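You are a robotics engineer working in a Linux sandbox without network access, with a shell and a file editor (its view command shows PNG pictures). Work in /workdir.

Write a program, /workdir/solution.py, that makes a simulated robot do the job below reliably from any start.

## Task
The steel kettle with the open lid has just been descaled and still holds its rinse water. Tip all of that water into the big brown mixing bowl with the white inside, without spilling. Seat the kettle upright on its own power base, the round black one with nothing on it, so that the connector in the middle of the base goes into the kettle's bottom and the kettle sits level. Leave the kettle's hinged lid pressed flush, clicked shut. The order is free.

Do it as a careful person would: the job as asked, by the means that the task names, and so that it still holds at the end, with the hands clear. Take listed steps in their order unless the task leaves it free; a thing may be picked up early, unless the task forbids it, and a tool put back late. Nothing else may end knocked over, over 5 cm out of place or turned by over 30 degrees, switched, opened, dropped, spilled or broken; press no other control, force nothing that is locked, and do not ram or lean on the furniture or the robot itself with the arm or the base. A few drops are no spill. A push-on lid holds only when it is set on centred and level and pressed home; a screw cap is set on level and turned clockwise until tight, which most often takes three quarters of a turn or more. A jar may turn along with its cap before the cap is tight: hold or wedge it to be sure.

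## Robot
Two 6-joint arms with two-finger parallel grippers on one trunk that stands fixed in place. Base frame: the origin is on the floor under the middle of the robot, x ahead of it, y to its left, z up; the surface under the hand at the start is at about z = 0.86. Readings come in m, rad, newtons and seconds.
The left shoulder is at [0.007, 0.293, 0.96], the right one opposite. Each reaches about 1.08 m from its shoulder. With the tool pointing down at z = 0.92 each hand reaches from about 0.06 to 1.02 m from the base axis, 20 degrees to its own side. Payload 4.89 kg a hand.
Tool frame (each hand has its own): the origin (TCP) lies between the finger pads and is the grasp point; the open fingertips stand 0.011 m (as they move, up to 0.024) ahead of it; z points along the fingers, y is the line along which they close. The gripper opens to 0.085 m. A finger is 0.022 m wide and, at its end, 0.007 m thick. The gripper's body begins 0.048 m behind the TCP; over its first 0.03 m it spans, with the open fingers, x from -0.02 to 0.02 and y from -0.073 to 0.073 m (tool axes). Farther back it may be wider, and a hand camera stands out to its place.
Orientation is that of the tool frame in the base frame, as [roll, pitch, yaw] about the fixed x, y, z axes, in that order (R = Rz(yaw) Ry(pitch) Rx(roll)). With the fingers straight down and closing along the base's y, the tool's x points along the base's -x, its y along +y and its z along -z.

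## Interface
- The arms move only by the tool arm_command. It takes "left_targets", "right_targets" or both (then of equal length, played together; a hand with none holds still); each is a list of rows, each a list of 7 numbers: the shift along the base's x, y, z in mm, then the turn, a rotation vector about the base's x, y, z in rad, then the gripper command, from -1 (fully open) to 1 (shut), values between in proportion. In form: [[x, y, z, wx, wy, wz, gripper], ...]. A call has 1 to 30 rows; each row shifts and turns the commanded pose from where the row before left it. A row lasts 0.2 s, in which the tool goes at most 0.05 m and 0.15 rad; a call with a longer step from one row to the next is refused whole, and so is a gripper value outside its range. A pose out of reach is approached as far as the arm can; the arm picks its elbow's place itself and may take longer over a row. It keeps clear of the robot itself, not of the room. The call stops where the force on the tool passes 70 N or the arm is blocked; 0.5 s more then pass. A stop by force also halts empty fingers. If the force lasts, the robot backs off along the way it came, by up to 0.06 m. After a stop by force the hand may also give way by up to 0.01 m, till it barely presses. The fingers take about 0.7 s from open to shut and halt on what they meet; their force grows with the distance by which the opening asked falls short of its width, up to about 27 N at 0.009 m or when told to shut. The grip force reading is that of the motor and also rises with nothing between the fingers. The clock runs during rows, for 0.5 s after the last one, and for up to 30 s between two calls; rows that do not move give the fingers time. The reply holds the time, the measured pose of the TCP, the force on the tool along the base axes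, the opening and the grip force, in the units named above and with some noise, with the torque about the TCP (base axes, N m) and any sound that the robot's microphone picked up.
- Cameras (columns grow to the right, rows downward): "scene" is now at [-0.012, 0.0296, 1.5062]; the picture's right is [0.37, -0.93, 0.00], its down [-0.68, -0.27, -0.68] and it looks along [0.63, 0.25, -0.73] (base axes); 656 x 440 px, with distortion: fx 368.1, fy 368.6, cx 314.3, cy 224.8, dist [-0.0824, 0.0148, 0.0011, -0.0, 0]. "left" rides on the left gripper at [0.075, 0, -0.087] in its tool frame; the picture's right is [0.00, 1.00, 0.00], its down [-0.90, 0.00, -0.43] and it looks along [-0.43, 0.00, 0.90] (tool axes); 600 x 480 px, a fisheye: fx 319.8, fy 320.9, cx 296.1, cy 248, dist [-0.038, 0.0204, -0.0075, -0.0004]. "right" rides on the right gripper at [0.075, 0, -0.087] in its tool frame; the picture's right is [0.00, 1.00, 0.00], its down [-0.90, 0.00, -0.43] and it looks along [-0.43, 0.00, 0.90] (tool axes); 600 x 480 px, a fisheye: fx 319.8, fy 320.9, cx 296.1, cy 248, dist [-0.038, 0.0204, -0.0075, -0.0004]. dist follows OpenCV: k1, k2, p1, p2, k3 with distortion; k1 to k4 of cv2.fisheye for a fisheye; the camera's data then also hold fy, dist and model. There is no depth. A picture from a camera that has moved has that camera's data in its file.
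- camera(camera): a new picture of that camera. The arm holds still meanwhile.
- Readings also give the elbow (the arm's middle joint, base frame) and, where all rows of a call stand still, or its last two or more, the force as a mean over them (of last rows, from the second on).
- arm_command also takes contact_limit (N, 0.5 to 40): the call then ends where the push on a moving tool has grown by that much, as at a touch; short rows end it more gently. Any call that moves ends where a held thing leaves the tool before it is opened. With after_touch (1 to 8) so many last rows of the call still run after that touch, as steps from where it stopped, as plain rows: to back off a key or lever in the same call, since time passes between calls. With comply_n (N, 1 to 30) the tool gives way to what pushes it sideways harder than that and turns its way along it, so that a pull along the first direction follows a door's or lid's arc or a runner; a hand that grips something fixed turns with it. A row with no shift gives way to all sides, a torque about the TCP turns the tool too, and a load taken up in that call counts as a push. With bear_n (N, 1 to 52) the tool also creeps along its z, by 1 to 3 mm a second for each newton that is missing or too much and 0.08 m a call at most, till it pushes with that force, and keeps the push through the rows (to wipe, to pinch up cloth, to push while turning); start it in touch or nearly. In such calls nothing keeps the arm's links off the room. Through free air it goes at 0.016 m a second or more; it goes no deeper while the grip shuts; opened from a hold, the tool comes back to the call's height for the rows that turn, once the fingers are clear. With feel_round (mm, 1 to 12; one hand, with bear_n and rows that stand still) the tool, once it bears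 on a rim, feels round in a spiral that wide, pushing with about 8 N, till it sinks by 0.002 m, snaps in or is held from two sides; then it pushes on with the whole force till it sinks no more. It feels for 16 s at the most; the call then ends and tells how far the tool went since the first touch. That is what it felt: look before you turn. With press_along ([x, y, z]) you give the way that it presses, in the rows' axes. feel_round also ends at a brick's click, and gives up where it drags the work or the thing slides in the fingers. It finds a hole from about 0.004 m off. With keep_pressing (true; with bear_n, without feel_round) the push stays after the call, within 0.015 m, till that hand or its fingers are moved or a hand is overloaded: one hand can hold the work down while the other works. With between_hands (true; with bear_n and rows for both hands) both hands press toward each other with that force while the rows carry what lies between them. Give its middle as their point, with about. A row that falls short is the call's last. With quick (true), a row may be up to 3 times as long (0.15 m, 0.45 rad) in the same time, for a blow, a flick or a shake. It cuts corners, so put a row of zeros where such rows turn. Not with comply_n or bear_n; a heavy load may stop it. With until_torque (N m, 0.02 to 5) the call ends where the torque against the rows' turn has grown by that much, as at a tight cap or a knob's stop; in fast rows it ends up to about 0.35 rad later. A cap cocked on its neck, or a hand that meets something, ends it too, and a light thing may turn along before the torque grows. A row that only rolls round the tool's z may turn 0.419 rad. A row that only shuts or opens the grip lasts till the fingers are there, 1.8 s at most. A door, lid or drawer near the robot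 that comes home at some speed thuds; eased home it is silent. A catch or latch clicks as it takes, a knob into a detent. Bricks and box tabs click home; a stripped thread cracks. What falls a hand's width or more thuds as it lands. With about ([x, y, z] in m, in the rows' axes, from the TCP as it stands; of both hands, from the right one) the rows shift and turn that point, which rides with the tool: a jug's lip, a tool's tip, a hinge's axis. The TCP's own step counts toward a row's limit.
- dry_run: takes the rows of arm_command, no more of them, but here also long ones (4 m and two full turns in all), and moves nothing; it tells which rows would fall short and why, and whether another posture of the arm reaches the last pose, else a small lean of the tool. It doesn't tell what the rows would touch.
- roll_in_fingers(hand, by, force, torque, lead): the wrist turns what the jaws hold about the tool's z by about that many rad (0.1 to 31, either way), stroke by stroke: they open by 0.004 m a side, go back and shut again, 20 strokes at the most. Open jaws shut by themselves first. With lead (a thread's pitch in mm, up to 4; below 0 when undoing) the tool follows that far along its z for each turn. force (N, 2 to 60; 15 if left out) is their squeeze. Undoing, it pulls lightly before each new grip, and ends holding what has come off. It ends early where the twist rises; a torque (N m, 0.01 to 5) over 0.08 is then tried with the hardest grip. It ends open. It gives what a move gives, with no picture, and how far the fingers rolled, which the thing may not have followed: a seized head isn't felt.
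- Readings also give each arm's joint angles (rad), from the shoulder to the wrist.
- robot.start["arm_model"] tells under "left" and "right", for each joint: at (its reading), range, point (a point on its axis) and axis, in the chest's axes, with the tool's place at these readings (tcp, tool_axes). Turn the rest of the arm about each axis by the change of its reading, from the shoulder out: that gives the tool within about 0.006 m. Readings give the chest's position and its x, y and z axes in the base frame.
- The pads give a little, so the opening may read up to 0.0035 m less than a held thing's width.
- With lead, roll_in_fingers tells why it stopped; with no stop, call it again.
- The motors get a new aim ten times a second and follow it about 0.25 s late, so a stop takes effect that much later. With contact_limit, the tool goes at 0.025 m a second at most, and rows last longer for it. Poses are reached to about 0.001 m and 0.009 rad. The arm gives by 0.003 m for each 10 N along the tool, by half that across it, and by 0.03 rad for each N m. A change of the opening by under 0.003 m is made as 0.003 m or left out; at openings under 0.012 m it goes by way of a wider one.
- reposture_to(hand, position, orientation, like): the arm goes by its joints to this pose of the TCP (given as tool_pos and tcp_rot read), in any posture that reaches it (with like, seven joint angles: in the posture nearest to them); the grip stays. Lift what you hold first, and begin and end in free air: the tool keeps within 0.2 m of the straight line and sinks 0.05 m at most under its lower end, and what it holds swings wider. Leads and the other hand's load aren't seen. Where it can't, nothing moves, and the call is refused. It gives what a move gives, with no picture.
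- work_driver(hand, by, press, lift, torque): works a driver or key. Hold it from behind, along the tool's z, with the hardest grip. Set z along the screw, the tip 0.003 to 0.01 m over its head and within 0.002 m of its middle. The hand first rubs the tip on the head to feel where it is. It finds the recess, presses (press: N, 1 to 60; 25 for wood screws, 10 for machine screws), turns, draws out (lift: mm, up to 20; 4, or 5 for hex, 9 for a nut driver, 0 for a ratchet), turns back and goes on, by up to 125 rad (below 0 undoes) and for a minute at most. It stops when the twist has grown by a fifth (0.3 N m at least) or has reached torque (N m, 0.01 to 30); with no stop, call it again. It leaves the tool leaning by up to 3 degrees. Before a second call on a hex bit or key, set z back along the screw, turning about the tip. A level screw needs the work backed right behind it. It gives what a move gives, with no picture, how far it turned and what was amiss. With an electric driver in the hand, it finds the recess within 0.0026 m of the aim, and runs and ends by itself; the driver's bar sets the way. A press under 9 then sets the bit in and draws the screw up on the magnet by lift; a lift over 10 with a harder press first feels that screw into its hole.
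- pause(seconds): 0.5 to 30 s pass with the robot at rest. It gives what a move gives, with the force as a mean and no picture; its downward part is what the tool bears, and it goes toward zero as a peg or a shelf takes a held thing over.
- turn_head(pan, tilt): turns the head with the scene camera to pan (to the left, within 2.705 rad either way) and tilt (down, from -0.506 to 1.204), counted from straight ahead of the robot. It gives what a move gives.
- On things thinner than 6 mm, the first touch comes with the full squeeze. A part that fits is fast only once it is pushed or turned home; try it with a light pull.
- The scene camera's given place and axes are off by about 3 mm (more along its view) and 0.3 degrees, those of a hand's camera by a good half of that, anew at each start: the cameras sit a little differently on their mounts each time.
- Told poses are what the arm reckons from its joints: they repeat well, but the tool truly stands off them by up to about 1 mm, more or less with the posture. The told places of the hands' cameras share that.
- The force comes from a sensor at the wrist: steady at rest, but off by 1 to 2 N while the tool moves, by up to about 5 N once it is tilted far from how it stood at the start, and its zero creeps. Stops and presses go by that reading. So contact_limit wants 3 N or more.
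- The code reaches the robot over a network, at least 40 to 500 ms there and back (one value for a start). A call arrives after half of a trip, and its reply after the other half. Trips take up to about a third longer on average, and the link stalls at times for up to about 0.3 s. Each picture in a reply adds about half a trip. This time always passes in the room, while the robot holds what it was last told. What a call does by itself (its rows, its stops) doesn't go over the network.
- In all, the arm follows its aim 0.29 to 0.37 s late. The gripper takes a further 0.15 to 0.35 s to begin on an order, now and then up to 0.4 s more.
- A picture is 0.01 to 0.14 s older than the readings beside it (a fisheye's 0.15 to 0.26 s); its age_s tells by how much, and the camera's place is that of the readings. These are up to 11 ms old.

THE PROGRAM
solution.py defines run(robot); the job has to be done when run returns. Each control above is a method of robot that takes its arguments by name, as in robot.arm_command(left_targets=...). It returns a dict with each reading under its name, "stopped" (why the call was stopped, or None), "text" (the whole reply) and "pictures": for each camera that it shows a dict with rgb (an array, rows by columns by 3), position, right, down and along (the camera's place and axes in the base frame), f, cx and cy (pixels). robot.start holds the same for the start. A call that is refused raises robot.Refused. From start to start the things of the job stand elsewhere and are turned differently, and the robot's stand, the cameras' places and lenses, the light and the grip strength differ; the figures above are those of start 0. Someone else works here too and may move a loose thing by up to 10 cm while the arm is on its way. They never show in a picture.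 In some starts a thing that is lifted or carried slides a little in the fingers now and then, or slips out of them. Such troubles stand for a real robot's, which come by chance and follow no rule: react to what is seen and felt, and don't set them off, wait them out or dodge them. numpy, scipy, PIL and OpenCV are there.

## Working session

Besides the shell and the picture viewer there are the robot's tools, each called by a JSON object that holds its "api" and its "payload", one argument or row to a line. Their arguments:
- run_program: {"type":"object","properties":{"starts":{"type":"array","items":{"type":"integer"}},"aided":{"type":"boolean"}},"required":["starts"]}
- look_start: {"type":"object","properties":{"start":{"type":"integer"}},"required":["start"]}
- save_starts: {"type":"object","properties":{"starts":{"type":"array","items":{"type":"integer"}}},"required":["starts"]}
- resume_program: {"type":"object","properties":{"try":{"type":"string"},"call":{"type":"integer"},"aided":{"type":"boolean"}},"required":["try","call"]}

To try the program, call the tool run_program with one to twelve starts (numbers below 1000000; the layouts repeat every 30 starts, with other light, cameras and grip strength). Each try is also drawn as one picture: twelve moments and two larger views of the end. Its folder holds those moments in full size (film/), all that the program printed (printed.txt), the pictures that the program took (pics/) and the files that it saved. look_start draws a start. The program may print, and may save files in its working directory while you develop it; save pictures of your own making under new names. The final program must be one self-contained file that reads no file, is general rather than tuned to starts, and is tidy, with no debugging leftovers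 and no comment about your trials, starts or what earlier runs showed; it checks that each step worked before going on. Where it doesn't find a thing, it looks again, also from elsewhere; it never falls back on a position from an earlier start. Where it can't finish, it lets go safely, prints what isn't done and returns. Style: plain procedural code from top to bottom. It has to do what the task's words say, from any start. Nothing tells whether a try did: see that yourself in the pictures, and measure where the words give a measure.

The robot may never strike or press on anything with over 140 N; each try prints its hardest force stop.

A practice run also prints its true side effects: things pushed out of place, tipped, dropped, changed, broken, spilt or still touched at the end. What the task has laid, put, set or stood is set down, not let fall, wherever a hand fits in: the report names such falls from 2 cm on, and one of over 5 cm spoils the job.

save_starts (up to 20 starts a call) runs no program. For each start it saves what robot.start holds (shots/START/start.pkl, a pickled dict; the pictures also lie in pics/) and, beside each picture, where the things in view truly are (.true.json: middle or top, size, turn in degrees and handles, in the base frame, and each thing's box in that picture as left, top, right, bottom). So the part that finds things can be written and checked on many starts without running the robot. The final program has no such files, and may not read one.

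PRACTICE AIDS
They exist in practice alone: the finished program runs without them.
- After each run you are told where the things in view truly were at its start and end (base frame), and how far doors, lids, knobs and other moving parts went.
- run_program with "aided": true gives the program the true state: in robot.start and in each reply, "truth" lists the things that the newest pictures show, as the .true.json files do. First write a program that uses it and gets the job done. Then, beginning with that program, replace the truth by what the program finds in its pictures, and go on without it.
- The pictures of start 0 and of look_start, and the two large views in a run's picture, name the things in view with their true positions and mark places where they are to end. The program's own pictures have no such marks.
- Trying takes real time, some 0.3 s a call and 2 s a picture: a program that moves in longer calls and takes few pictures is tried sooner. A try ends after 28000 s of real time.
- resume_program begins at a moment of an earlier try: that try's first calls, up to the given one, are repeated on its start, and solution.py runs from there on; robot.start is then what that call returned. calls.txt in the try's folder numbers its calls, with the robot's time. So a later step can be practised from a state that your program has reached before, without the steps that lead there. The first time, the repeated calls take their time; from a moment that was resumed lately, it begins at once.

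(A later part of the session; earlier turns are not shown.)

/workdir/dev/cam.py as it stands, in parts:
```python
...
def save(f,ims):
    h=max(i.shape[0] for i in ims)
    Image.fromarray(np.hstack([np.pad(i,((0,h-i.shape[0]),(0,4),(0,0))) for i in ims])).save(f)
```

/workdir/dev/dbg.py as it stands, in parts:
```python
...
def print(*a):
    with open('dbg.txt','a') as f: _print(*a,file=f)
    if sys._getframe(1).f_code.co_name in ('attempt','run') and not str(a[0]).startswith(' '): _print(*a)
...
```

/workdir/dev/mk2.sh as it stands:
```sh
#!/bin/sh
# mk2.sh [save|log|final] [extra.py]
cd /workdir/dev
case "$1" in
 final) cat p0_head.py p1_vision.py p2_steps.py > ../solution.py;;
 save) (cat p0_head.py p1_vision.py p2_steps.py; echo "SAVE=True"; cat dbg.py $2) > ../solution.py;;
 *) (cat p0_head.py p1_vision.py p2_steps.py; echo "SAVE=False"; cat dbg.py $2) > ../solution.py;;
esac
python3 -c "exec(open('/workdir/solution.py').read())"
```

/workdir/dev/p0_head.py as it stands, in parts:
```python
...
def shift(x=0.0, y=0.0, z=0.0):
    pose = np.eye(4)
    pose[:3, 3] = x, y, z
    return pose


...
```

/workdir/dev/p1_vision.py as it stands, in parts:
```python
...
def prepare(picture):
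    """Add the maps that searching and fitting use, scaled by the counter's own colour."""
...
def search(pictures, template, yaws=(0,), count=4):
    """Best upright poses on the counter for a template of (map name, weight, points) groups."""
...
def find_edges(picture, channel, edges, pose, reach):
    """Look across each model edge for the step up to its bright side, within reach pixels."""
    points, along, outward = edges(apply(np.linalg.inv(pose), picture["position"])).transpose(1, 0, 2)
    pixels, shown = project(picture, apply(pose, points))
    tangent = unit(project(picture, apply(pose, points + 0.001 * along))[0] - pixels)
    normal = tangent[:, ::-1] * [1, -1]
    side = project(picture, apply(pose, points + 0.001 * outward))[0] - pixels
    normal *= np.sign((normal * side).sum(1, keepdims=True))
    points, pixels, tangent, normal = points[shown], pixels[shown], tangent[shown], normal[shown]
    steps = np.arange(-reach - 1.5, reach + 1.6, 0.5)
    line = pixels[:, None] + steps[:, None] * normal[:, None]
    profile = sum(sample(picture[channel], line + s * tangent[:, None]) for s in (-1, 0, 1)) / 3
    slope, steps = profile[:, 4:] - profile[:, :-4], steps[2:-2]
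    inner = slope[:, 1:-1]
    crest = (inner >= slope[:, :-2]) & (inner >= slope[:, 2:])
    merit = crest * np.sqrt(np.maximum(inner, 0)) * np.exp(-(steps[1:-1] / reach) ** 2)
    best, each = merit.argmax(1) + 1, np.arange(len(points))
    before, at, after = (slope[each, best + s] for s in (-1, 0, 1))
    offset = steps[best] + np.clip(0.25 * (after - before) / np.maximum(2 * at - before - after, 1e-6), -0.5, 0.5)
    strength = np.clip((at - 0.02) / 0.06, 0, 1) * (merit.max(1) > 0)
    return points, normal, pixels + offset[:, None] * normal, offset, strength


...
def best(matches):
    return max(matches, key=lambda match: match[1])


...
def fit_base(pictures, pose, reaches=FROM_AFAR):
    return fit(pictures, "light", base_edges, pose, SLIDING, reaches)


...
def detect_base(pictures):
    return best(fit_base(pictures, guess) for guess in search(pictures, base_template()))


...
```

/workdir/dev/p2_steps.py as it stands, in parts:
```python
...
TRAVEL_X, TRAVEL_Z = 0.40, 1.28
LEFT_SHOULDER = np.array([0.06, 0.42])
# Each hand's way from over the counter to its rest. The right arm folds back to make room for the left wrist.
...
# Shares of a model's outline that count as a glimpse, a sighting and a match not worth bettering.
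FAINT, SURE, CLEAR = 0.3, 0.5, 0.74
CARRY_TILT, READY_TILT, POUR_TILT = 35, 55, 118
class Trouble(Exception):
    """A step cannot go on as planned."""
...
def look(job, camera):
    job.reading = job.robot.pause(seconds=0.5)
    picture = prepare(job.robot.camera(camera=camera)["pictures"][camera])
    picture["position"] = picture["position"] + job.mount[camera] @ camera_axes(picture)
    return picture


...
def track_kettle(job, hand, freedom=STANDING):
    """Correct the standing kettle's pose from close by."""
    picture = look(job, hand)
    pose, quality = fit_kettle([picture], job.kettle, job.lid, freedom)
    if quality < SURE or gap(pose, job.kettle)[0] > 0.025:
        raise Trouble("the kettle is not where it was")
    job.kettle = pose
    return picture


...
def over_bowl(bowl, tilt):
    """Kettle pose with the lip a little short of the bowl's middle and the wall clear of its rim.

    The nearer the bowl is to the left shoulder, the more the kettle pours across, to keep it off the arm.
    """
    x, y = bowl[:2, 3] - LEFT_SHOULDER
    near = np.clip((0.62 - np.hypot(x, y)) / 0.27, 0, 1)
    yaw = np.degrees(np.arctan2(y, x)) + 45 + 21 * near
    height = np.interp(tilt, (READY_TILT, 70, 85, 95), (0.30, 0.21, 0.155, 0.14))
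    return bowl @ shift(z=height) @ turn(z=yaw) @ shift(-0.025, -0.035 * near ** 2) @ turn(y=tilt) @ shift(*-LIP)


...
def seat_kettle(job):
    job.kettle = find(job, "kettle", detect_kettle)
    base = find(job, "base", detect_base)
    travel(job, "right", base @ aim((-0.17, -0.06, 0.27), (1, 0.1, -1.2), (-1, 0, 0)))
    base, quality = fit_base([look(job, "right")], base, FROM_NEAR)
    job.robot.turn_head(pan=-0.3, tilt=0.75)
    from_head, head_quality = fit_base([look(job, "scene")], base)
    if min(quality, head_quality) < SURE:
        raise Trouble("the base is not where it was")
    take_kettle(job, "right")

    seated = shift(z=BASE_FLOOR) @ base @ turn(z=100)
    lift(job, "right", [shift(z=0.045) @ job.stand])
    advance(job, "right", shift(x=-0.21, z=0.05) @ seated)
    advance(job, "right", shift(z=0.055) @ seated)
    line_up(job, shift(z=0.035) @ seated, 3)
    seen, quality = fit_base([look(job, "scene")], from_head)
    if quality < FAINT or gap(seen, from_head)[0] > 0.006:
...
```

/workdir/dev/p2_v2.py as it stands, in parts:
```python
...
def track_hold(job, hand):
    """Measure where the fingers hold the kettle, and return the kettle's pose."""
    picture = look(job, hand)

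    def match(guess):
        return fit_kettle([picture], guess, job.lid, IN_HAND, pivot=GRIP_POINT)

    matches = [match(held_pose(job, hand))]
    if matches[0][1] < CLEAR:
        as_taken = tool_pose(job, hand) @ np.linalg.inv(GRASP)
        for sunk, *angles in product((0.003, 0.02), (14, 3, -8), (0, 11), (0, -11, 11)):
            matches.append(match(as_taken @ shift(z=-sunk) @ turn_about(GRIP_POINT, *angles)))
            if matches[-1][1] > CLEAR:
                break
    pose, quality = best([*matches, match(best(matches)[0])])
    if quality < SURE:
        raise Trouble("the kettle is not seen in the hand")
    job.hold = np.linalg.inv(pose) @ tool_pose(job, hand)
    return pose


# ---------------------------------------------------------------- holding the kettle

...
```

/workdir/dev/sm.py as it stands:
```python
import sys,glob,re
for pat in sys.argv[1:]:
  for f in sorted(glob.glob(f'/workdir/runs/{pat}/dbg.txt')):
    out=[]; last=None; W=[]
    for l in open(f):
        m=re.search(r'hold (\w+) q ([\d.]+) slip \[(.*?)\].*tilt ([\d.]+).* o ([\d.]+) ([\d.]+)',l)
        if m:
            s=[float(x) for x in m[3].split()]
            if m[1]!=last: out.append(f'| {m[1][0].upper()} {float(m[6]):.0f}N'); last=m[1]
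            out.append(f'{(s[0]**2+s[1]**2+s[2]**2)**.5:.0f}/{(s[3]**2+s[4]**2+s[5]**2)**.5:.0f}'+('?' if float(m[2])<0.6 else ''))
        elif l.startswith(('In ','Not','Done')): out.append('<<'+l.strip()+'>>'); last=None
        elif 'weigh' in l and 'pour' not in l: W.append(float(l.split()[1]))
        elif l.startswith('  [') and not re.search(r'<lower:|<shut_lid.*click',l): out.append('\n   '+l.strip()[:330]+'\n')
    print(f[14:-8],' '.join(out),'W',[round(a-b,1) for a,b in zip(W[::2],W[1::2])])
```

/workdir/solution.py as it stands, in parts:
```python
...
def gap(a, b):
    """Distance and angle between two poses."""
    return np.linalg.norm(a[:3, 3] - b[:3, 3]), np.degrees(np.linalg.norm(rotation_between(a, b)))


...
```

```bash
cd /workdir; python3 dev/sm.py '023_*'; awk '/PREMOVED/{f=1} f' runs/023_start79/dbg.txt | head -24 | cut -c1-220; for s in 75 65 66 63 70; do grep -h PREMOVE\  runs/023_start$s/dbg.txt;  awk '/PREMOVED/{f=1} f' runs/023_start$s/dbg.txt | grep -v 'hold\|weigh' | grep -o '\(find [a-z]*\|kettle [a-z]* q\|lid [0-9.]* q\|base [a-z]*\|bowl [a-z]*\).*q\? *[01]\.[0-9][0-9]' | sed 's/moved.*//; s/true.*//; s/\[.*\]//' | tr '\n' ';'; echo; done
```

```text
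023_start63 | R 25N 3/4 2/6 
   [29] t=66 play:450<move:465 right [0.4861, -0.3261, 1.0025] F [-2.8, 1.2, -12.5] o 0.0278 stopped in row 10 (right hand): the force on the tool changed by as much as was asked; the commanded pose now  []
 | L 25N 1/1 1/1 1/2 1/2 2/5 1/5 | R 25N 1/1 2/1 3/2 2/1 3/1 3/2 <<Done.>> W [7.9]
023_start65 | R 24N 2/1 2/3 
   [29] t=67 play:450<move:465 right [0.6157, -0.0659, 1.0021] F [0.1, 0.6, -6.7] o 0.0272 stopped in row 11 (right hand): the force on the tool changed by as much as was asked; the commanded pose now  []
 | L 24N 1/1 2/1 1/1 1/1 3/5 11/7 | R 24N 1/1 8/2 13/2 12/2 12/2 12/2 12/2 12/2 <<Done.>> W [8.6]
023_start66 | R 34N 1/1 1/2 
   [29] t=64 play:450<move:465 right [0.619, -0.236, 1.0017] F [-0.6, 1.3, -8.9] o 0.0243 stopped in row 10 (right hand): the force on the tool changed by as much as was asked; the commanded pose now  []
 | L 34N 1/2 1/1 1/2 2/2 2/4 1/4 | R 34N 2/1 0/1 1/1 1/1 1/1 1/1 <<Done.>> W [8.1]
023_start70 | R 27N 2/1 2/1 
   [29] t=63 play:450<move:465 right [0.4892, -0.0262, 1.0011] F [0.8, -2.6, -9.4] o 0.0248 stopped in row 10 (right hand): the force on the tool changed by as much as was asked; the commanded pose now  []
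 | L 27N 1/1 2/1 5/2 5/3 5/3 10/3 | R 27N 2/0 2/0 1/1 1/1 1/1 1/1 <<Done.>> W [8.5]
023_start75 | R 44N 1/0 2/0 
   [29] t=63 play:450<move:465 right [0.3759, -0.3063, 1.0007] F [1.1, 1.8, -12.0] o 0.0248 stopped in row 10 (right hand): the force on the tool changed by as much as was asked; the commanded pose now  []
 | L 44N 2/1 1/1 2/1 2/1 2/3 1/3 | R 44N 2/1 2/1 3/1 3/1 3/1 3/1 <<Done.>> W [7.4]
023_start79 | R 27N 4/1 3/1 
   [29] t=61 play:450<move:465 right [0.3747, -0.0963, 1.0019] F [-1.4, 2.7, -7.8] o 0.0249 stopped in row 11 (right hand): the force on the tool changed by as much as was asked; the commanded pose now  []
 <<In shut_lid: the kettle is not where it was.>> | L 27N 2/1 2/1 1/1 1/2 2/6 2/6 | R 27N 2/1 3/1 4/1 4/1 4/1 4/1 3/1 <<Done.>> W [8.3]
    PREMOVED
#07 [37] t=83 find kettle [371.  30.] yaw 91.1 q 0.88 true [0.378, -0.002, 0.97]
#08 [41] t=95 kettle right q 0.87 moved [3.9 1.3 0.3] err [-1.4  1.1  0.  -0.  -0.1  0.5] lid 81.9
    lid 82.0 q 0.93
#09 [44] t=98 kettle right q 0.49 moved [0. 0. 0.] err [-1.4  1.1  0.  -0.  -0.1  0.5] lid 81.9
In shut_lid: the kettle is not where it was.
    ^^^ [44] t=98
#10 [52] t=117 find kettle [371.  30.] yaw 91.1 q 0.88 true [0.378, -0.002, 0.97]
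#11 [56] t=129 kettle right q 0.88 moved [4.  1.2 0.4] err [-1.4  1.1  0.  -0.  -0.1  0.7] lid 81.9
    lid 82.0 q 0.94
#12 [59] t=132 kettle right q 0.51 moved [ 0.6 -0.6  1.1] err [-0.8  0.5  0.  -0.  -0.1  1.8] lid 81.9
  [63] t=145 play:450<move:465<shut_lid:681 right [0.3757, 0.0424, 1.1111] F [0.5, -3.0, -0.1] o 0.0235 stopped in row 14 (right hand): the force on the tool changed by as much as was asked; the commanded pose now  ['hea
#13 [67] t=152 kettle right q 0.90 moved [-1.9  2.8  1.9] err [-1.7  0.3  0.2  0.2 -0.   2.6] lid -0.0
    lid 0.0 q 0.40
#14 [72] t=166 find kettle [370.  33.] yaw 92.3 q 0.91 true [0.377, 0.001, 0.97]
#15 [75] t=169 find bowl [449. 397.] yaw 0.0 q 0.96 true [0.452, 0.394, 0.91]
#16 [78] t=175 kettle left q 0.86 moved [ 5.2 -2.5 -0.3] err [-0.3 -2.2  0.2  0.2 -0.   0.1] lid -0.0
#17 [81] t=178 kettle left q 0.83 moved [ 1.5  0.8 -0.1] err [ 1.2 -1.5  0.2  0.2 -0.  -0.1] lid -0.0
#18 [84] t=184 kettle left q 0.87 moved [ 0.5  0.3 -0.3] err [ 1.7 -1.2  0.2  0.2 -0.  -0.4] lid -0.0
#19 [89] t=193 hold left q 0.78 slip [ 1.6 -0.1 -0.1  0.6 -0.2 -0.8] at [377.5  39.3 924.7] tilt 24.4 err [ 1.4 -3.   0.5 -0.5 -0.3 -1. ] o 0.0244 26.6 Fz -12.0
#20 [92] t=197 hold left q 0.81 slip [ 1.6 -0.1  0.2  0.6 -0.3 -0.8] at [ 378.2   33.1 1060.2] tilt 34.6 err [ 0.7 -1.5  1.  -0.2 -0.1 -0.5] o 0.0244 27.0 Fz -12.3
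#21 [95] t=201 hold left q 0.77 slip [ 1.   0.5  0.1  0.6 -0.7 -1. ] at [ 346.3  171.3 1095.2] tilt 54.5 err [ 0.3 -1.4  0.4 -0.2  0.1 -0.3] o 0.024 27.0 Fz -11.8
#22 [99] t=214 bowl fisheye [448.5 394.6] q 0.76 true [0.452, 0.394, 0.91]
#23 [102] t=218 hold left q 0.79 slip [ 1.   0.8  0.7  0.5 -1.1 -1.1] at [ 341.5  161.3 1066.6] tilt 69.7 err [ 0.8 -1.7  0.7 -0.2  0.2  0.2] o 0.024 27.1 Fz -12.0
    PREMOVE (-0.06, -0.08)
find kettle  yaw 90.3 q 0.75 ;kettle right q 0.76;lid 82.0 q 0.92;kettle right q 0.63;kettle right q 0.88;lid 0.0 q 0.31;find kettle  yaw 92.5 q 0.87 ;find bowl  yaw 0.0 q 0.96 ;kettle left q 0.89;kettle left q 0.91;kettle left q 0.85;bowl fisheye  q 0.97 ;find kettle  yaw 92.6 q 0.85 ;find base  yaw 0.0 q 0.81 ;base fisheye  q 0.96 ;base radial  q 0.82 ;kettle right q 0.87;kettle right q 0.89;kettle right q 0.85;base radial  q 0.61 ;kettle right q 0.72;kettle right q 0.61;
    PREMOVE (0.08, 0.06)
find kettle  yaw 91.5 q 0.83 ;kettle right q 0.70;lid 82.0 q 0.85;kettle right q 0.69;kettle right q 0.89;lid 0.0 q 0.30;find kettle  yaw 91.3 q 0.88 ;find bowl  yaw 0.0 q 0.92 ;kettle left q 0.82;kettle left q 0.86;kettle left q 0.77;bowl fisheye  q 0.76 ;find kettle  yaw 91.8 q 0.89 ;find base  yaw 0.0 q 0.99 ;base fisheye  q 0.98 ;base radial  q 0.99 ;kettle right q 0.81;kettle right q 0.86;kettle right q 0.81;base radial  q 0.61 ;kettle right q 0.74;kettle right q 0.66;
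    PREMOVE (0.08, -0.06)
find kettle  yaw 90.2 q 0.70 ;kettle right q 0.68;lid 82.0 q 0.90;kettle right q 0.64;kettle right q 0.74;lid 0.0 q 0.18;find kettle  yaw 90.5 q 0.73 ;find bowl  yaw 0.0 q 0.88 ;kettle left q 0.80;kettle left q 0.88;kettle left q 0.85;bowl fisheye  q 0.80 ;find kettle  yaw 90.7 q 0.74 ;find base  yaw 0.0 q 0.64 ;base fisheye  q 0.96 ;base radial  q 0.66 ;kettle right q 0.78;kettle right q 0.88;kettle right q 0.83;base radial  q 0.63 ;kettle right q 0.73;kettle right q 0.67;
    PREMOVE (0, -0.1)
find kettle  yaw 91.2 q 0.76 ;kettle right q 0.82;lid 82.0 q 0.91;kettle right q 0.69;kettle right q 0.86;lid 0.0 q 0.24;find kettle  yaw 91.2 q 0.80 ;find bowl  yaw 0.0 q 0.96 ;kettle left q 0.84;kettle left q 0.90;kettle left q 0.84;bowl fisheye  q 0.93 ;find kettle  yaw 91.7 q 0.80 ;find base  yaw 0.0 q 0.65;base fisheye  q 0.94 ;base radial  q 0.63 ;kettle right q 0.83;kettle right q 0.88;kettle right q 0.83;base radial  q 0.61 ;kettle right q 0.75;kettle right q 0.62;
    PREMOVE (0, 0.1)
find kettle  yaw 90.1 q 0.84 ;kettle right q 0.94;lid 82.0 q 0.96;kettle right q 0.70;kettle right q 0.93;lid 0.0 q 0.24;find kettle  yaw 90.3 q 0.89 ;find bowl  yaw 0.0 q 0.90 ;kettle left q 0.87;kettle left q 0.87;kettle left q 0.87;bowl fisheye  q 0.67 ;find kettle  yaw 90.1 q 0.89 ;find base  yaw 0.0 q 0.99 ;base fisheye  q 0.98 ;base radial  q 0.99 ;kettle right q 0.87;kettle right q 0.88;kettle right q 0.85;base radial  q 0.62 ;kettle right q 0.72;kettle right q 0.69;
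```

```bash
cd /workdir; python3 - <<'EOF'
import glob,re,numpy as np
from collections import defaultdict
Q=defaultdict(list)
for f in sorted(glob.glob('/workdir/runs/0[12][0-9]_*/dbg.txt')):
    if f[14:17]<'018': continue
    L=open(f).read().split('\n'); k=0; prev=None
    for i,l in enumerate(L):
        m=re.search(r'find (\w+).*q ([\d.]+)',l)
        if m: Q['find '+m[1]].append(float(m[2])); k=0; continue
        m=re.search(r'kettle (\w+) q ([\d.]+).*lid (\S+)',l)
        if m:
            k+=1
            if k==1: kind='lid' if m[3] not in ('0.0','-0.0') else 'take'
            bad=L[i+1].startswith('In ') and 'not where' in L[i+1]
            Q[('BAD ' if bad else '')+f'{kind} {m[1]} {k}'].append(float(m[2])); continue
        m=re.search(r'hold (\w+) q ([\d.]+)',l)
        if m: Q['hold '+m[1]].append(float(m[2])); continue
        m=re.search(r'lid ([\d.]+) q ([\d.]+)',l)
        if m: Q['lid angle '+('0' if m[1]=='0.0' else 'open')].append(float(m[2])); continue
        m=re.search(r'\] t=\d+ (bowl \w+|base fisheye) .*q ([\d.]+)',l)
        if m: Q[m[1]].append(float(m[2]))
for k in sorted(Q): v=np.sort(Q[k]); print(f'{k:22s} n={len(v):3d}',v[:6],'...',np.median(v),v[-2:])
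EOF
```

```text
BAD lid right 1        n=  4 [0.09 0.12 0.19 0.28] ... 0.155 [0.19 0.28]
BAD lid right 2        n=  1 [0.49] ... 0.49 [0.49]
BAD take left 1        n=  3 [0.09 0.22 0.22] ... 0.22 [0.22 0.22]
BAD take right 1       n=  4 [0.09 0.09 0.14 0.86] ... 0.115 [0.14 0.86]
base fisheye           n= 45 [0.69 0.91 0.91 0.92 0.92 0.93] ... 0.96 [0.98 0.98]
bowl fisheye           n= 31 [0.03 0.06 0.11 0.66 0.67 0.67] ... 0.76 [0.97 0.97]
find base              n= 45 [0.64 0.65 0.77 0.78 0.79 0.8 ] ... 0.86 [0.99 0.99]
find bowl              n= 31 [0.86 0.88 0.88 0.89 0.89 0.89] ... 0.94 [0.99 0.99]
find kettle            n=115 [0.7  0.73 0.74 0.75 0.76 0.79] ... 0.89 [0.92 0.93]
hold left              n=171 [0.68 0.7  0.71 0.71 0.71 0.72] ... 0.82 [0.9  0.92]
hold right             n=207 [0.71 0.71 0.72 0.72 0.72 0.72] ... 0.83 [0.9 0.9]
lid angle 0            n= 28 [0.18 0.21 0.21 0.22 0.24 0.24] ... 0.31 [0.54 0.56]
lid angle open         n= 29 [0.85 0.88 0.88 0.88 0.9  0.9 ] ... 0.91 [0.96 0.96]
lid right 1            n= 35 [0.64 0.68 0.69 0.69 0.7  0.7 ] ... 0.79 [0.94 0.98]
lid right 2            n= 34 [0.51 0.53 0.57 0.59 0.62 0.62] ... 0.695 [0.9 0.9]
lid right 3            n= 34 [0.74 0.8  0.8  0.8  0.81 0.82] ... 0.88 [0.92 0.93]
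take left 1            n= 28 [0.8  0.82 0.84 0.85 0.86 0.86] ... 0.88 [0.89 0.9 ]
take left 2            n= 28 [0.83 0.86 0.87 0.87 0.88 0.88] ... 0.9 [0.92 0.93]
take left 3            n= 28 [0.77 0.8  0.8  0.8  0.82 0.82] ... 0.84 [0.88 0.88]
take right 1           n= 38 [0.78 0.81 0.82 0.83 0.83 0.84] ... 0.87 [0.89 0.89]
take right 2           n= 38 [0.8  0.86 0.88 0.88 0.88 0.88] ... 0.9 [0.91 0.92]
take right 3           n= 37 [0.78 0.78 0.79 0.8  0.8  0.8 ] ... 0.83 [0.86 0.87]
take right 4           n= 30 [0.61 0.62 0.63 0.63 0.64 0.66] ... 0.71 [0.76 0.79]
take right 5           n= 20 [0.58 0.6  0.6  0.61 0.61 0.61] ... 0.62 [0.7  0.71]
```

```bash
cd /workdir/dev; python3 - <<'EOF'
s=open('p2_steps.py').read()
def rep(s,a,b,n=1):
    assert s.count(a)==n,(a,s.count(a)); return s.replace(a,b)
s=rep(s,'FAINT, SURE, CLEAR = 0.3, 0.5, 0.74','FAINT, SURE, CLEAR = 0.38, 0.5, 0.74')
s=rep(s,'if quality < SURE or gap(pose, job.kettle)[0] > 0.025:','if quality < FAINT or gap(pose, job.kettle)[0] > 0.025:')
s=rep(s,'LEFT_SHOULDER','LEFT_UPPER_ARM',2)
s=rep(s,'The nearer the bowl is to the left shoulder, the more the kettle pours across, to keep it off the arm.','The nearer the bowl is to the left upper arm, the more the kettle pours across, to keep off that arm.')
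open('p2_steps.py','w').write(s)
s=open('p1_vision.py').read()
s=rep(s,'best, each = merit.argmax(1) + 1','pick, each = merit.argmax(1) + 1')
s=rep(s,'slope[each, best + s]','slope[each, pick + s]')
s=rep(s,'offset = steps[best] +','offset = steps[pick] +')
open('p1_vision.py','w').write(s)
EOF
./mk2.sh final; python3 -m pyflakes ../solution.py 2>&1 | head; python3 -m pycodestyle --max-line-length=125 ../solution.py 2>&1 | head -20; awk 'length>120{print FILENAME": "FNR": "length}' ../solution.py; python3 - <<'EOF'
import ast,re
src=open('/workdir/solution.py').read(); t=ast.parse(src)
names=[]
for n in t.body:
    if isinstance(n,(ast.FunctionDef,ast.ClassDef)): names.append(n.name)
    elif isinstance(n,ast.Assign):
        for x in ast.walk(n.targets[0]):
            if isinstance(x,ast.Name): names.append(x.id)
print([n for n in names if len(re.findall(r'\b'+n+r'\b',src))<2])
print(re.findall(r'\n{4,}.*',src))
EOF
echo 'HEAD_VIEWS=[]' > x7.py; ./mk2.sh log x7.py
```

```text
python3.13: No module named pyflakes
python3.13: No module named pycodestyle
../solution.py: 23: 129
../solution.py: 24: 129
../solution.py: 765: 123
['run']
[]
```

{"api": "run_program", "payload": {
  "starts": [71,69],
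  "aided": true
}}

```text
start 71: the program ran to its end; ended at 844 s after 307 calls; force stops 0; side effects: none; picture: runs/024_start71/film.png
truly, at the start (base frame, m): electric kettle middle [0.49, -0.133, 0.97], turned -90.0 degrees; mixing bowl middle [0.493, 0.41, 0.91], turned 106.0 degrees; kettle base top [0.76, -0.325, 0.877], turned -90.0 degrees; kettle lid middle [0.491, -0.154, 1.138], turned to 81.8 degrees (shut 0.0, open 82.0); kettle switch middle [0.392, -0.157, 0.882], turned to 0.0 degrees (shut 0.0, open 14.0)
truly, at the end (base frame, m): electric kettle middle [0.765, -0.357, 0.986], turned -81.0 degrees; mixing bowl middle [0.493, 0.41, 0.91], turned 106.0 degrees; kettle base top [0.76, -0.325, 0.877], turned -90.0 degrees; kettle lid middle [0.76, -0.328, 1.095], turned to -0.0 degrees (shut 0.0, open 82.0)
truly, parts that move: kettle lid turns from 0 (shut) to 82 (open) degrees: 81.8 at the start, 0 to 81.8 on the way, -0 at the end; kettle switch turns from 0 (shut) to 14 (open) degrees: 0 at the start, 0 to 0 on the way, 0 at the end; jam cupboard door turns from 0 (shut) to 100 (open) degrees: 0 at the start, 0 to 0 on the way, 0 at the end; coffee pot switch turns from 0 (shut) to 14 (open) degrees: -0 at the start, -0 to -0 on the way, -0 at the end; top stack drawer slides from 0 (shut) to 351 (open) mm: 0 at the start, 0 to 0 on the way, 0 at the end; front left hob knob turns from 0 (shut) to 160 (open) degrees: 0 at the start, 0 to 0 on the way, 0 at the end; back left hob knob turns from 0 (shut) to 160 (open) degrees: 0 at the start, 0 to 0 on the way, 0 at the end
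In seat_kettle: the base is not where it was.
In seat_kettle: the base is not where it was.
In seat_kettle: the base is not where it was.
In seat_kettle: the kettle is not to be seen.
In seat_kettle: the base is not where it was.
In seat_kettle: the base is not where it was.
Done.

start 69: the program ran to its end; ended at 395 s after 153 calls; force stops 0; side effects: none; picture: runs/024_start69/film.png
truly, at the start (base frame, m): electric kettle middle [0.54, -0.132, 0.97], turned -90.0 degrees; mixing bowl middle [0.589, 0.302, 0.91], turned -169.0 degrees; kettle base top [0.81, -0.325, 0.877], turned -90.0 degrees; kettle lid middle [0.541, -0.154, 1.138], turned to 81.8 degrees (shut 0.0, open 82.0)
truly, at the end (base frame, m): electric kettle middle [0.815, -0.357, 0.986], turned -81.0 degrees; mixing bowl middle [0.589, 0.302, 0.91], turned -169.0 degrees; kettle base top [0.81, -0.325, 0.877], turned -90.0 degrees; kettle lid middle [0.811, -0.328, 1.095], turned to -0.0 degrees (shut 0.0, open 82.0)
truly, parts that move: kettle lid turns from 0 (shut) to 82 (open) degrees: 81.8 at the start, 0 to 81.8 on the way, -0 at the end; kettle switch turns from 0 (shut) to 14 (open) degrees: 0 at the start, 0 to 0 on the way, 0 at the end; jam cupboard door turns from 0 (shut) to 100 (open) degrees: 0 at the start, 0 to 0 on the way, 0 at the end; coffee pot switch turns from 0 (shut) to 14 (open) degrees: -0 at the start, -0 to -0 on the way, -0 at the end; top stack drawer slides from 0 (shut) to 351 (open) mm: 0 at the start, 0 to 0 on the way, 0 at the end; front left hob knob turns from 0 (shut) to 160 (open) degrees: 0 at the start, 0 to 0 on the way, 0 at the end; back left hob knob turns from 0 (shut) to 160 (open) degrees: 0 at the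 start, 0 to 0 on the way, 0 at the end
Done.
```

```bash
cd /workdir; grep -v 'hold\|weigh' runs/024_start71/dbg.txt | cut -c1-190; echo; grep 'find\|base' runs/024_start69/dbg.txt | cut -c1-160; ls runs/024_start71/pics | tail -40 | tr '\n' ' '
```

```text
#01 [12] t=44 find kettle [ 490. -101.] yaw 90.0 q 0.82 true [0.49, -0.133, 0.97]
#02 [16] t=55 kettle right q 0.86 moved [-1.1  2.7  0.4] err [-1.3  2.   0.   0.  -0.   0.5] lid 81.8
    lid 82.0 q 0.95
#03 [19] t=58 kettle right q 0.61 moved [ 2.4 -2.  -2.5] err [ 1.1 -0.   0.   0.  -0.  -2. ] lid 81.8
  [23] t=71 play:450<move:465<shut_lid:681 right [0.4916, -0.0894, 1.1124] F [-0.1, -0.2, 0.6] o 0.0235 stopped in row 12 (right hand): the force on the tool changed by as much as was asked;
#04 [27] t=78 kettle right q 0.79 moved [-1.1  2.9  1.3] err [-1.1  1.5  0.3  0.2 -0.2  0.9] lid -0.0
    lid 0.0 q 0.19
#05 [35] t=111 find kettle [491. -99.] yaw 88.8 q 0.91 true [0.491, -0.131, 0.97]
#07 [45] t=143 find bowl [494. 408.] yaw 0.0 q 0.96 true [0.493, 0.41, 0.91]
#08 [48] t=149 kettle left q 0.88 moved [ 0.2 -0.6 -0.1] err [-0.3 -0.4  0.3  0.2 -0.2  0.4] lid -0.0
#09 [51] t=153 kettle left q 0.92 moved [ 1.1  0.6 -0.2] err [ 0.8  0.2  0.3  0.2 -0.2  0.3] lid -0.0
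#10 [54] t=158 kettle left q 0.85 moved [ 0.   0.4 -0.3] err [ 0.8  0.6  0.3  0.2 -0.2 -0. ] lid -0.0
#14 [69] t=189 bowl fisheye [491.9 408.6] q 0.75 true [0.493, 0.41, 0.91]
  [91] t=245 play:450<move:465<lower:634 left [0.4858, -0.224, 1.0015] F [2.2, -1.3, -6.5] o 0.0241 stopped in row 13 (left hand): the force on the tool changed by as much as was asked; the 
#18 [102] t=284 find kettle [490. -99.] yaw 89.5 q 0.88 true [0.49, -0.131, 0.97]
#19 [108] t=308 find base [ 758. -327.] yaw 0.0 q 0.99 true [0.76, -0.325, 0.877]
#20 [112] t=319 base fisheye [ 759.2 -325.7] q 0.96 true [0.76, -0.325, 0.871]
#21 [115] t=322 base radial [ 759.1 -324.8] q 0.44 true [0.76, -0.325, 0.871]
In seat_kettle: the base is not where it was.
    ^^^ [115] t=322
#22 [127] t=363 find kettle [490. -99.] yaw 89.6 q 0.90 true [0.49, -0.131, 0.97]
#23 [133] t=386 find base [ 758. -327.] yaw 0.0 q 0.99 true [0.76, -0.325, 0.877]
#24 [137] t=398 base fisheye [ 759.3 -325.8] q 0.96 true [0.76, -0.325, 0.871]
#25 [140] t=400 base radial [ 760.  -324.8] q 0.42 true [0.76, -0.325, 0.871]
In seat_kettle: the base is not where it was.
    ^^^ [140] t=400
#27 [156] t=450 find kettle [ 487. -101.] yaw 91.2 q 0.55 true [0.49, -0.131, 0.97]
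#28 [162] t=473 find base [ 759. -326.] yaw 0.0 q 0.99 true [0.76, -0.325, 0.877]
#29 [166] t=485 base fisheye [ 759.6 -325.8] q 0.96 true [0.76, -0.325, 0.871]
#30 [169] t=487 base radial [ 759.7 -324.8] q 0.43 true [0.76, -0.325, 0.871]
In seat_kettle: the base is not where it was.
    ^^^ [169] t=487
In seat_kettle: the kettle is not to be seen.
    ^^^ [189] t=543
#35 [202] t=581 find kettle [ 488. -100.] yaw 90.7 q 0.59 true [0.49, -0.131, 0.97]
#36 [208] t=604 find base [ 759. -327.] yaw 0.0 q 0.99 true [0.76, -0.325, 0.877]
#37 [212] t=616 base fisheye [ 759.4 -325.9] q 0.96 true [0.76, -0.325, 0.871]
#38 [215] t=618 base radial [ 759.2 -324.8] q 0.44 true [0.76, -0.325, 0.871]
In seat_kettle: the base is not where it was.
    ^^^ [215] t=618
#39 [227] t=660 find kettle [490. -99.] yaw 89.6 q 0.91 true [0.49, -0.131, 0.97]
#40 [233] t=684 find base [ 759. -327.] yaw 0.0 q 0.99 true [0.76, -0.325, 0.877]
#41 [237] t=696 base fisheye [ 759.4 -325.9] q 0.96 true [0.76, -0.325, 0.871]
#42 [240] t=698 base radial [ 759.4 -324.7] q 0.40 true [0.76, -0.325, 0.871]
In seat_kettle: the base is not where it was.
    ^^^ [240] t=698
#43 [252] t=739 find kettle [490. -99.] yaw 89.4 q 0.89 true [0.49, -0.131, 0.97]
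#44 [258] t=762 find base [ 758. -326.] yaw 0.0 q 0.99 true [0.76, -0.325, 0.877]
#45 [262] t=773 base fisheye [ 759.7 -325.6] q 0.96 true [0.76, -0.325, 0.871]
#46 [265] t=776 base radial [ 776.1 -327.6] q 0.51 true [0.76, -0.325, 0.871]
#47 [269] t=785 kettle right q 0.86 moved [ 0.5 -0.2 -0.1] err [-0.1 -1.2  0.   0.  -0.1  0.1] lid -0.0
#48 [272] t=789 kettle right q 0.92 moved [ 0.4 -0.1 -0. ] err [ 0.2 -1.3  0.   0.  -0.1  0.1] lid -0.0
#49 [275] t=794 kettle right q 0.85 moved [ 0.1  0.2 -0.4] err [ 0.3 -1.1  0.   0.  -0.1 -0.3] lid -0.0
#54 [291] t=813 base radial [ 779.4 -332.4] q 0.59 true [0.76, -0.325, 0.871]
  [295] t=819 play:450<move:465<lower:634 right [0.7762, -0.4504, 1.0178] F [0.4, 1.0, -5.5] o 0.0244 stopped in row 14 (right hand): the force on the tool changed by as much as was asked; t
#57 [300] t=826 kettle right q 0.71 moved [ 0.   0.1 -0.1] err [ 0.9  0.  -1.1  0.2 -0.4  0.2] lid -0.0
#58 [304] t=831 kettle right q 0.66 moved [ 0.3 -0.1  0. ] err [ 1.2 -0.1 -1.1  0.2 -0.4  0.2] lid -0.0
Done.

#01 [12] t=47 find kettle [ 539. -101.] yaw 90.3 q 0.82 true [0.54, -0.132, 0.97]
#05 [35] t=116 find kettle [538. -96.] yaw 91.2 q 0.87 true [0.54, -0.128, 0.97]
#06 [41] t=141 find bowl [587. 297.] yaw 0.0 q 0.92 true [0.589, 0.302, 0.91]
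#17 [98] t=287 find kettle [537. -96.] yaw 91.5 q 0.88 true [0.539, -0.127, 0.97]
#18 [104] t=310 find base [ 809. -326.] yaw 0.0 q 0.99 true [0.81, -0.325, 0.877]
#19 [108] t=322 base fisheye [ 809.5 -325.8] q 0.94 true [0.81, -0.325, 0.871]
#20 [111] t=324 base radial [ 803.4 -320.3] q 0.85 true [0.81, -0.325, 0.871]
#28 [137] t=363 base radial [ 805.3 -321.6] q 0.61 true [0.81, -0.325, 0.871]
266_right.json 266_right.png 273_right.json 273_right.png 280_right.json 280_right.png 283_scene.json 283_scene.png 293_right.json 293_right.png 300_right.json 300_right.png 306_right.json 306_right.png 309_scene.json 309_scene.png 313_right.json 313_right.png 316_right.json 316_right.png 319_right.json 319_right.png 324_right.json 324_right.png 327_right.json 327_right.png 330_right.json 330_right.png 333_right.json 333_right.png 335_scene.json 335_scene.png 338_right.json 338_right.png 341_right.json 341_right.png 344_right.json 344_right.png 348_right.json 348_right.png 
```

```bash
cd /workdir/runs/024_start71; ls pics | grep scene.png | tr '\n' ' '; python3 - <<'EOF'
from PIL import Image
import glob
fs=sorted(glob.glob('pics/*scene.png'))
a=Image.open(fs[1]).crop((200,60,460,260)).resize((780,600),Image.LANCZOS); b=Image.open(fs[-1]).crop((200,60,460,260)).resize((780,600),Image.LANCZOS)
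c=Image.new('RGB',(1560,600)); c.paste(a,(0,0)); c.paste(b,(780,0)); c.save('/workdir/dev/v.png')
EOF
```

```text
000_scene.png 146_scene.png 174_scene.png 206_scene.png 256_scene.png 283_scene.png 309_scene.png 335_scene.png 
```

View /workdir/dev/v.png

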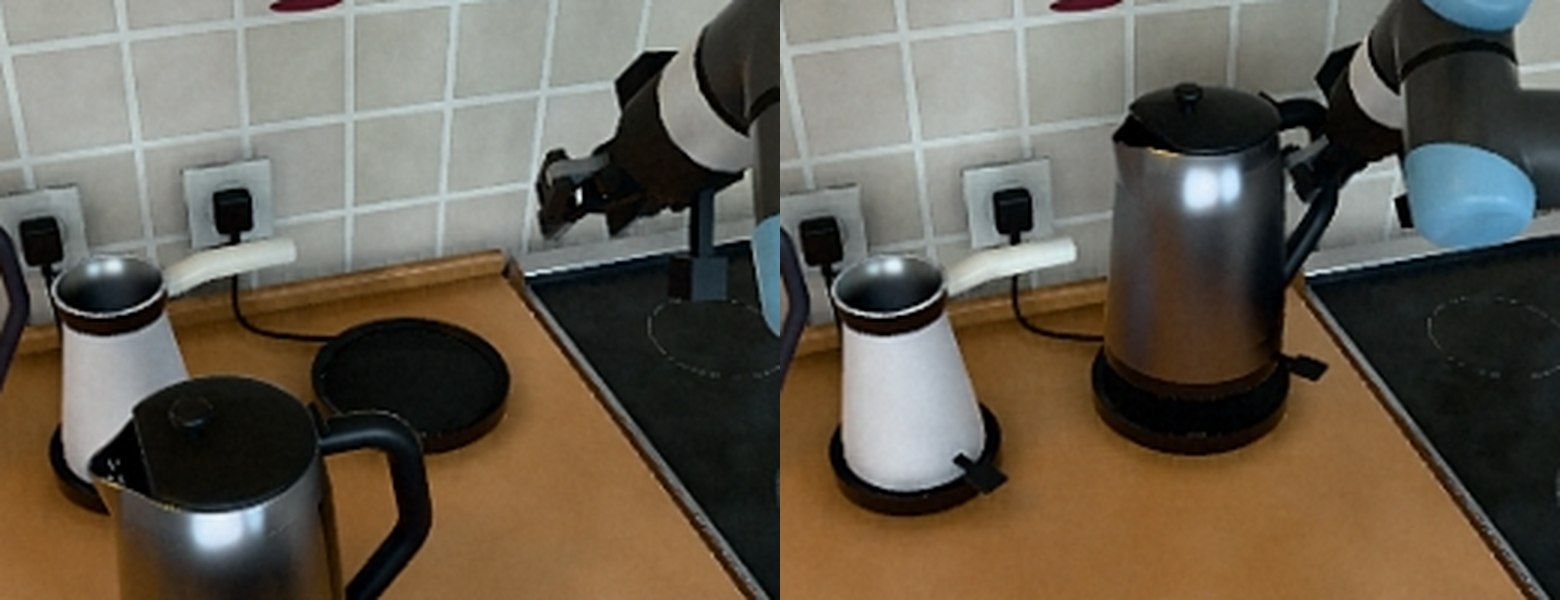

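```bash
cd /workdir; ls shots | tr '\n' ' '; python3 - <<'EOF'
import glob,re,numpy as np
K={};B={};W={}
for f in sorted(glob.glob('/workdir/runs/0[012][0-9]_*/dbg.txt')):
    if f[14:17] in('021','024'): continue
    s=int(re.search(r'start(\d+)',f)[1]); L=open(f).read().split('\n')
    for l in L:
        m=re.search(r'find (\w+) \[(.*?)\] yaw (\S+).*true \[(.*?)\]',l)
        if not m: continue
        p=np.array(m[2].split(),float); t=np.array(eval(m[4]))[:2]*1000
        if m[1]=='kettle': K.setdefault(s,p-t-[0,32.5])
        elif m[1]=='base': B.setdefault(s,p-t)
        else: W.setdefault(s,p-t)
for n,D in (('kettle',K),('base',B),('bowl',W)):
    a=np.array(list(D.values())); print(n,len(a),'mean',a.mean(0).round(1),'sd',a.std(0).round(1),'top',np.sort(np.hypot(*a.T))[-6:].round(1))
EOF
sed -n 1,40p dev/ev.py
```

```text
0 1 10 11 12 13 14 15 16 17 18 19 2 3 4 5 6 7 8 9 kettle 35 mean [2. 1.] sd [3.7 2.9] top [7.  7.6 8.4 8.4 8.7 9.3]
base 34 mean [4.3 1.1] sd [4.8 3.9] top [ 9.8 10.6 12.  12.4 13.  15.8]
bowl 35 mean [2.4 1.6] sd [4.2 3.3] top [ 7.6  8.5  9.2  9.4 10.4 10.8]
from t2 import *
exec(open("p0_head.py").read()); exec(open("p1_vision.py").read()); np.set_printoptions(suppress=True,linewidth=200,precision=1)
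src=open('p2_steps.py').read(); exec(src)
def tp(r,h):
    return tool_pose(SimpleNamespace(reading=r),h)
E_={}
for pat in sys.argv[2:]:
  for f in sorted(glob.glob(f'/workdir/runs/{pat}/snap*.pkl')):
    d=pickle.load(open(f,'rb')); who=d['who'].split(':')[0]
    if who!=sys.argv[1]: continue
    K,lid,T=ktruth(d['T'].values())
    if K is None: continue
    pic=prepare(d['pic']); look=lambda job,c:pic
    job=SimpleNamespace(reading=d['r'],hold=d['hold'],lid=d['lid'],kettle=d['kettle'])
    Q=[]; _f=fit
    def fit(*a,**k): r=_f(*a,**k); Q.append(r[1]); return r
    try:
        if who=='track_hold': P=track_hold(job,d['cam'])
        else: track_kettle(job,d['cam']); P=job.kettle
    except Trouble as t: print(f[14:],t,max(Q)); fit=_f; continue
    fit=_f
    X=np.linalg.inv(K)@P; e=diff(np.eye(4),X); key=d['cam']+' '+d['who'].split('<')[1]
    E_.setdefault(key,[]).append(np.r_[e,max(Q)*10,len(Q)])
    if abs(e[:3]).max()>3 or abs(e[3:]).max()>1.5 or max(Q)<0.55: print(f[14:],key,e,round(max(Q),2),len(Q))
for k,v in E_.items(): v=np.array(v); print(k.ljust(26),len(v),'mean',v.mean(0),'sd',v.std(0)[:7])
```

```bash
cd /workdir/dev; python3 - <<'EOF'
s=open('p2_steps.py').read()
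a='''    job.robot.turn_head(pan=-0.3, tilt=0.75)
    from_head, head_quality = fit_base([look(job, "scene")], base)
    if min(quality, head_quality) < SURE:
        raise Trouble("the base is not where it was")
'''
b='''    if quality < SURE:
        raise Trouble("the base is not where it was")
    # Only the head will see the base under the kettle, so its own, less exact view is kept to compare with.
    job.robot.turn_head(pan=-0.3, tilt=0.75)
    picture = look(job, "scene")
    from_head, _ = best([fit_base([picture], base), detect_base([picture])])
'''
assert a in s; s=s.replace(a,b)
a='gap(pose, job.kettle)[0] > 0.025'; assert a in s; s=s.replace(a,'gap(pose, job.kettle)[0] > 0.035')
open('p2_steps.py','w').write(s)
EOF
cat > hb.py <<'EOF'
import glob,json,re,sys,time
from PIL import Image
exec(open("p0_head.py").read()); exec(open("p1_vision.py").read()); np.set_printoptions(suppress=True,linewidth=200,precision=1)
def load(f):
    d=json.load(open(f[:-4]+'.json')); d={k:(np.array(v) if isinstance(v,list) else v) for k,v in d.items()}
    d['rgb']=np.array(Image.open(f).convert('RGB')); return prepare(d)
for run in sorted(glob.glob('/workdir/runs/02[0-4]_*')+glob.glob('/workdir/runs/018_*')):
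    fs=sorted(glob.glob(run+'/pics/*scene.png'))
    L=open(run+'/dbg.txt').read()
    m=re.findall(r'base fisheye \[(.*?)\]',L)
    if not m or not L.strip().endswith('Done.'): continue
    x,y=np.array(m[-1].split(),float)/1000; base=shift(x,y,0.86)
    a,b=load(fs[-2]),load(fs[-1])
    l=fit_base([a],base); d=detect_base([a]); r,q=best([l,d]); s,q2=fit_base([b],r)
    print(run[14:],f'local {l[1]:.2f} det {d[1]:.2f} bias',(r-base)[:2,3]*1000,f'later q {q2:.2f} gap {gap(s,r)[0]*1000:.1f}')
EOF
python3 hb.py
```

```text
018_start33 local 0.87 det 0.87 bias [ 3.  10.3] later q 0.61 gap 1.1
018_start34 local 0.89 det 0.89 bias [10.5 -6.6] later q 0.62 gap 0.1
018_start36 local 0.86 det 0.86 bias [ 4.6 -1.8] later q 0.65 gap 0.4
018_start38 local 0.80 det 0.80 bias [16.6 -0.1] later q 0.61 gap 0.5
018_start40 local 0.91 det 0.91 bias [1.  5.8] later q 0.62 gap 1.0
018_start45 local 0.89 det 0.89 bias [5.8 3.6] later q 0.60 gap 0.5
020_start10 local 0.90 det 0.90 bias [ 2.9 -0.2] later q 0.61 gap 0.4
020_start31 local 0.88 det 0.88 bias [7.6 0.4] later q 0.63 gap 0.9
020_start35 local 0.88 det 0.88 bias [5.7 7.9] later q 0.61 gap 0.3
020_start45 local 0.91 det 0.91 bias [6.  3.4] later q 0.64 gap 0.4
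020_start49 local 0.92 det 0.92 bias [3.  2.1] later q 0.60 gap 1.1
020_start5 local 0.89 det 0.89 bias [ 8.5 -5.2] later q 0.64 gap 0.9
021_start60 local 0.85 det 0.85 bias [-0.2 -2.5] later q 0.62 gap 0.3
021_start62 local 0.88 det 0.88 bias [-2.1 -0.9] later q 0.64 gap 1.3
021_start67 local 0.89 det 0.89 bias [17.1 -2. ] later q 0.61 gap 1.4
021_start73 local 0.86 det 0.86 bias [0.6 0.9] later q 0.62 gap 2.9
022_start61 local 0.89 det 0.89 bias [15.9 -4.5] later q 0.61 gap 0.4
022_start64 local 0.91 det 0.91 bias [3.2 2.5] later q 0.62 gap 0.8
022_start68 local 0.83 det 0.83 bias [6.9 1. ] later q 0.64 gap 0.3
022_start76 local 0.87 det 0.87 bias [ 5.4 -1.5] later q 0.62 gap 0.3
023_start63 local 0.63 det 0.63 bias [10.2 -5. ] later q 0.61 gap 0.4
023_start65 local 0.99 det 0.99 bias [12.5  6.2] later q 0.61 gap 0.1
023_start66 local 0.66 det 0.66 bias [12.   0.9] later q 0.63 gap 0.6
023_start70 local 0.99 det 0.99 bias [-2.6 11.4] later q 0.62 gap 0.7
023_start75 local 0.82 det 0.82 bias [5.5 1.9] later q 0.61 gap 1.4
023_start79 local 0.99 det 0.99 bias [0.8 3.3] later q 0.63 gap 0.1
024_start69 local 0.85 det 0.85 bias [-6.1  5.6] later q 0.61 gap 2.3
024_start71 local 0.60 det 0.76 bias [21.8 -9.8] later q 0.59 gap 3.6
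```

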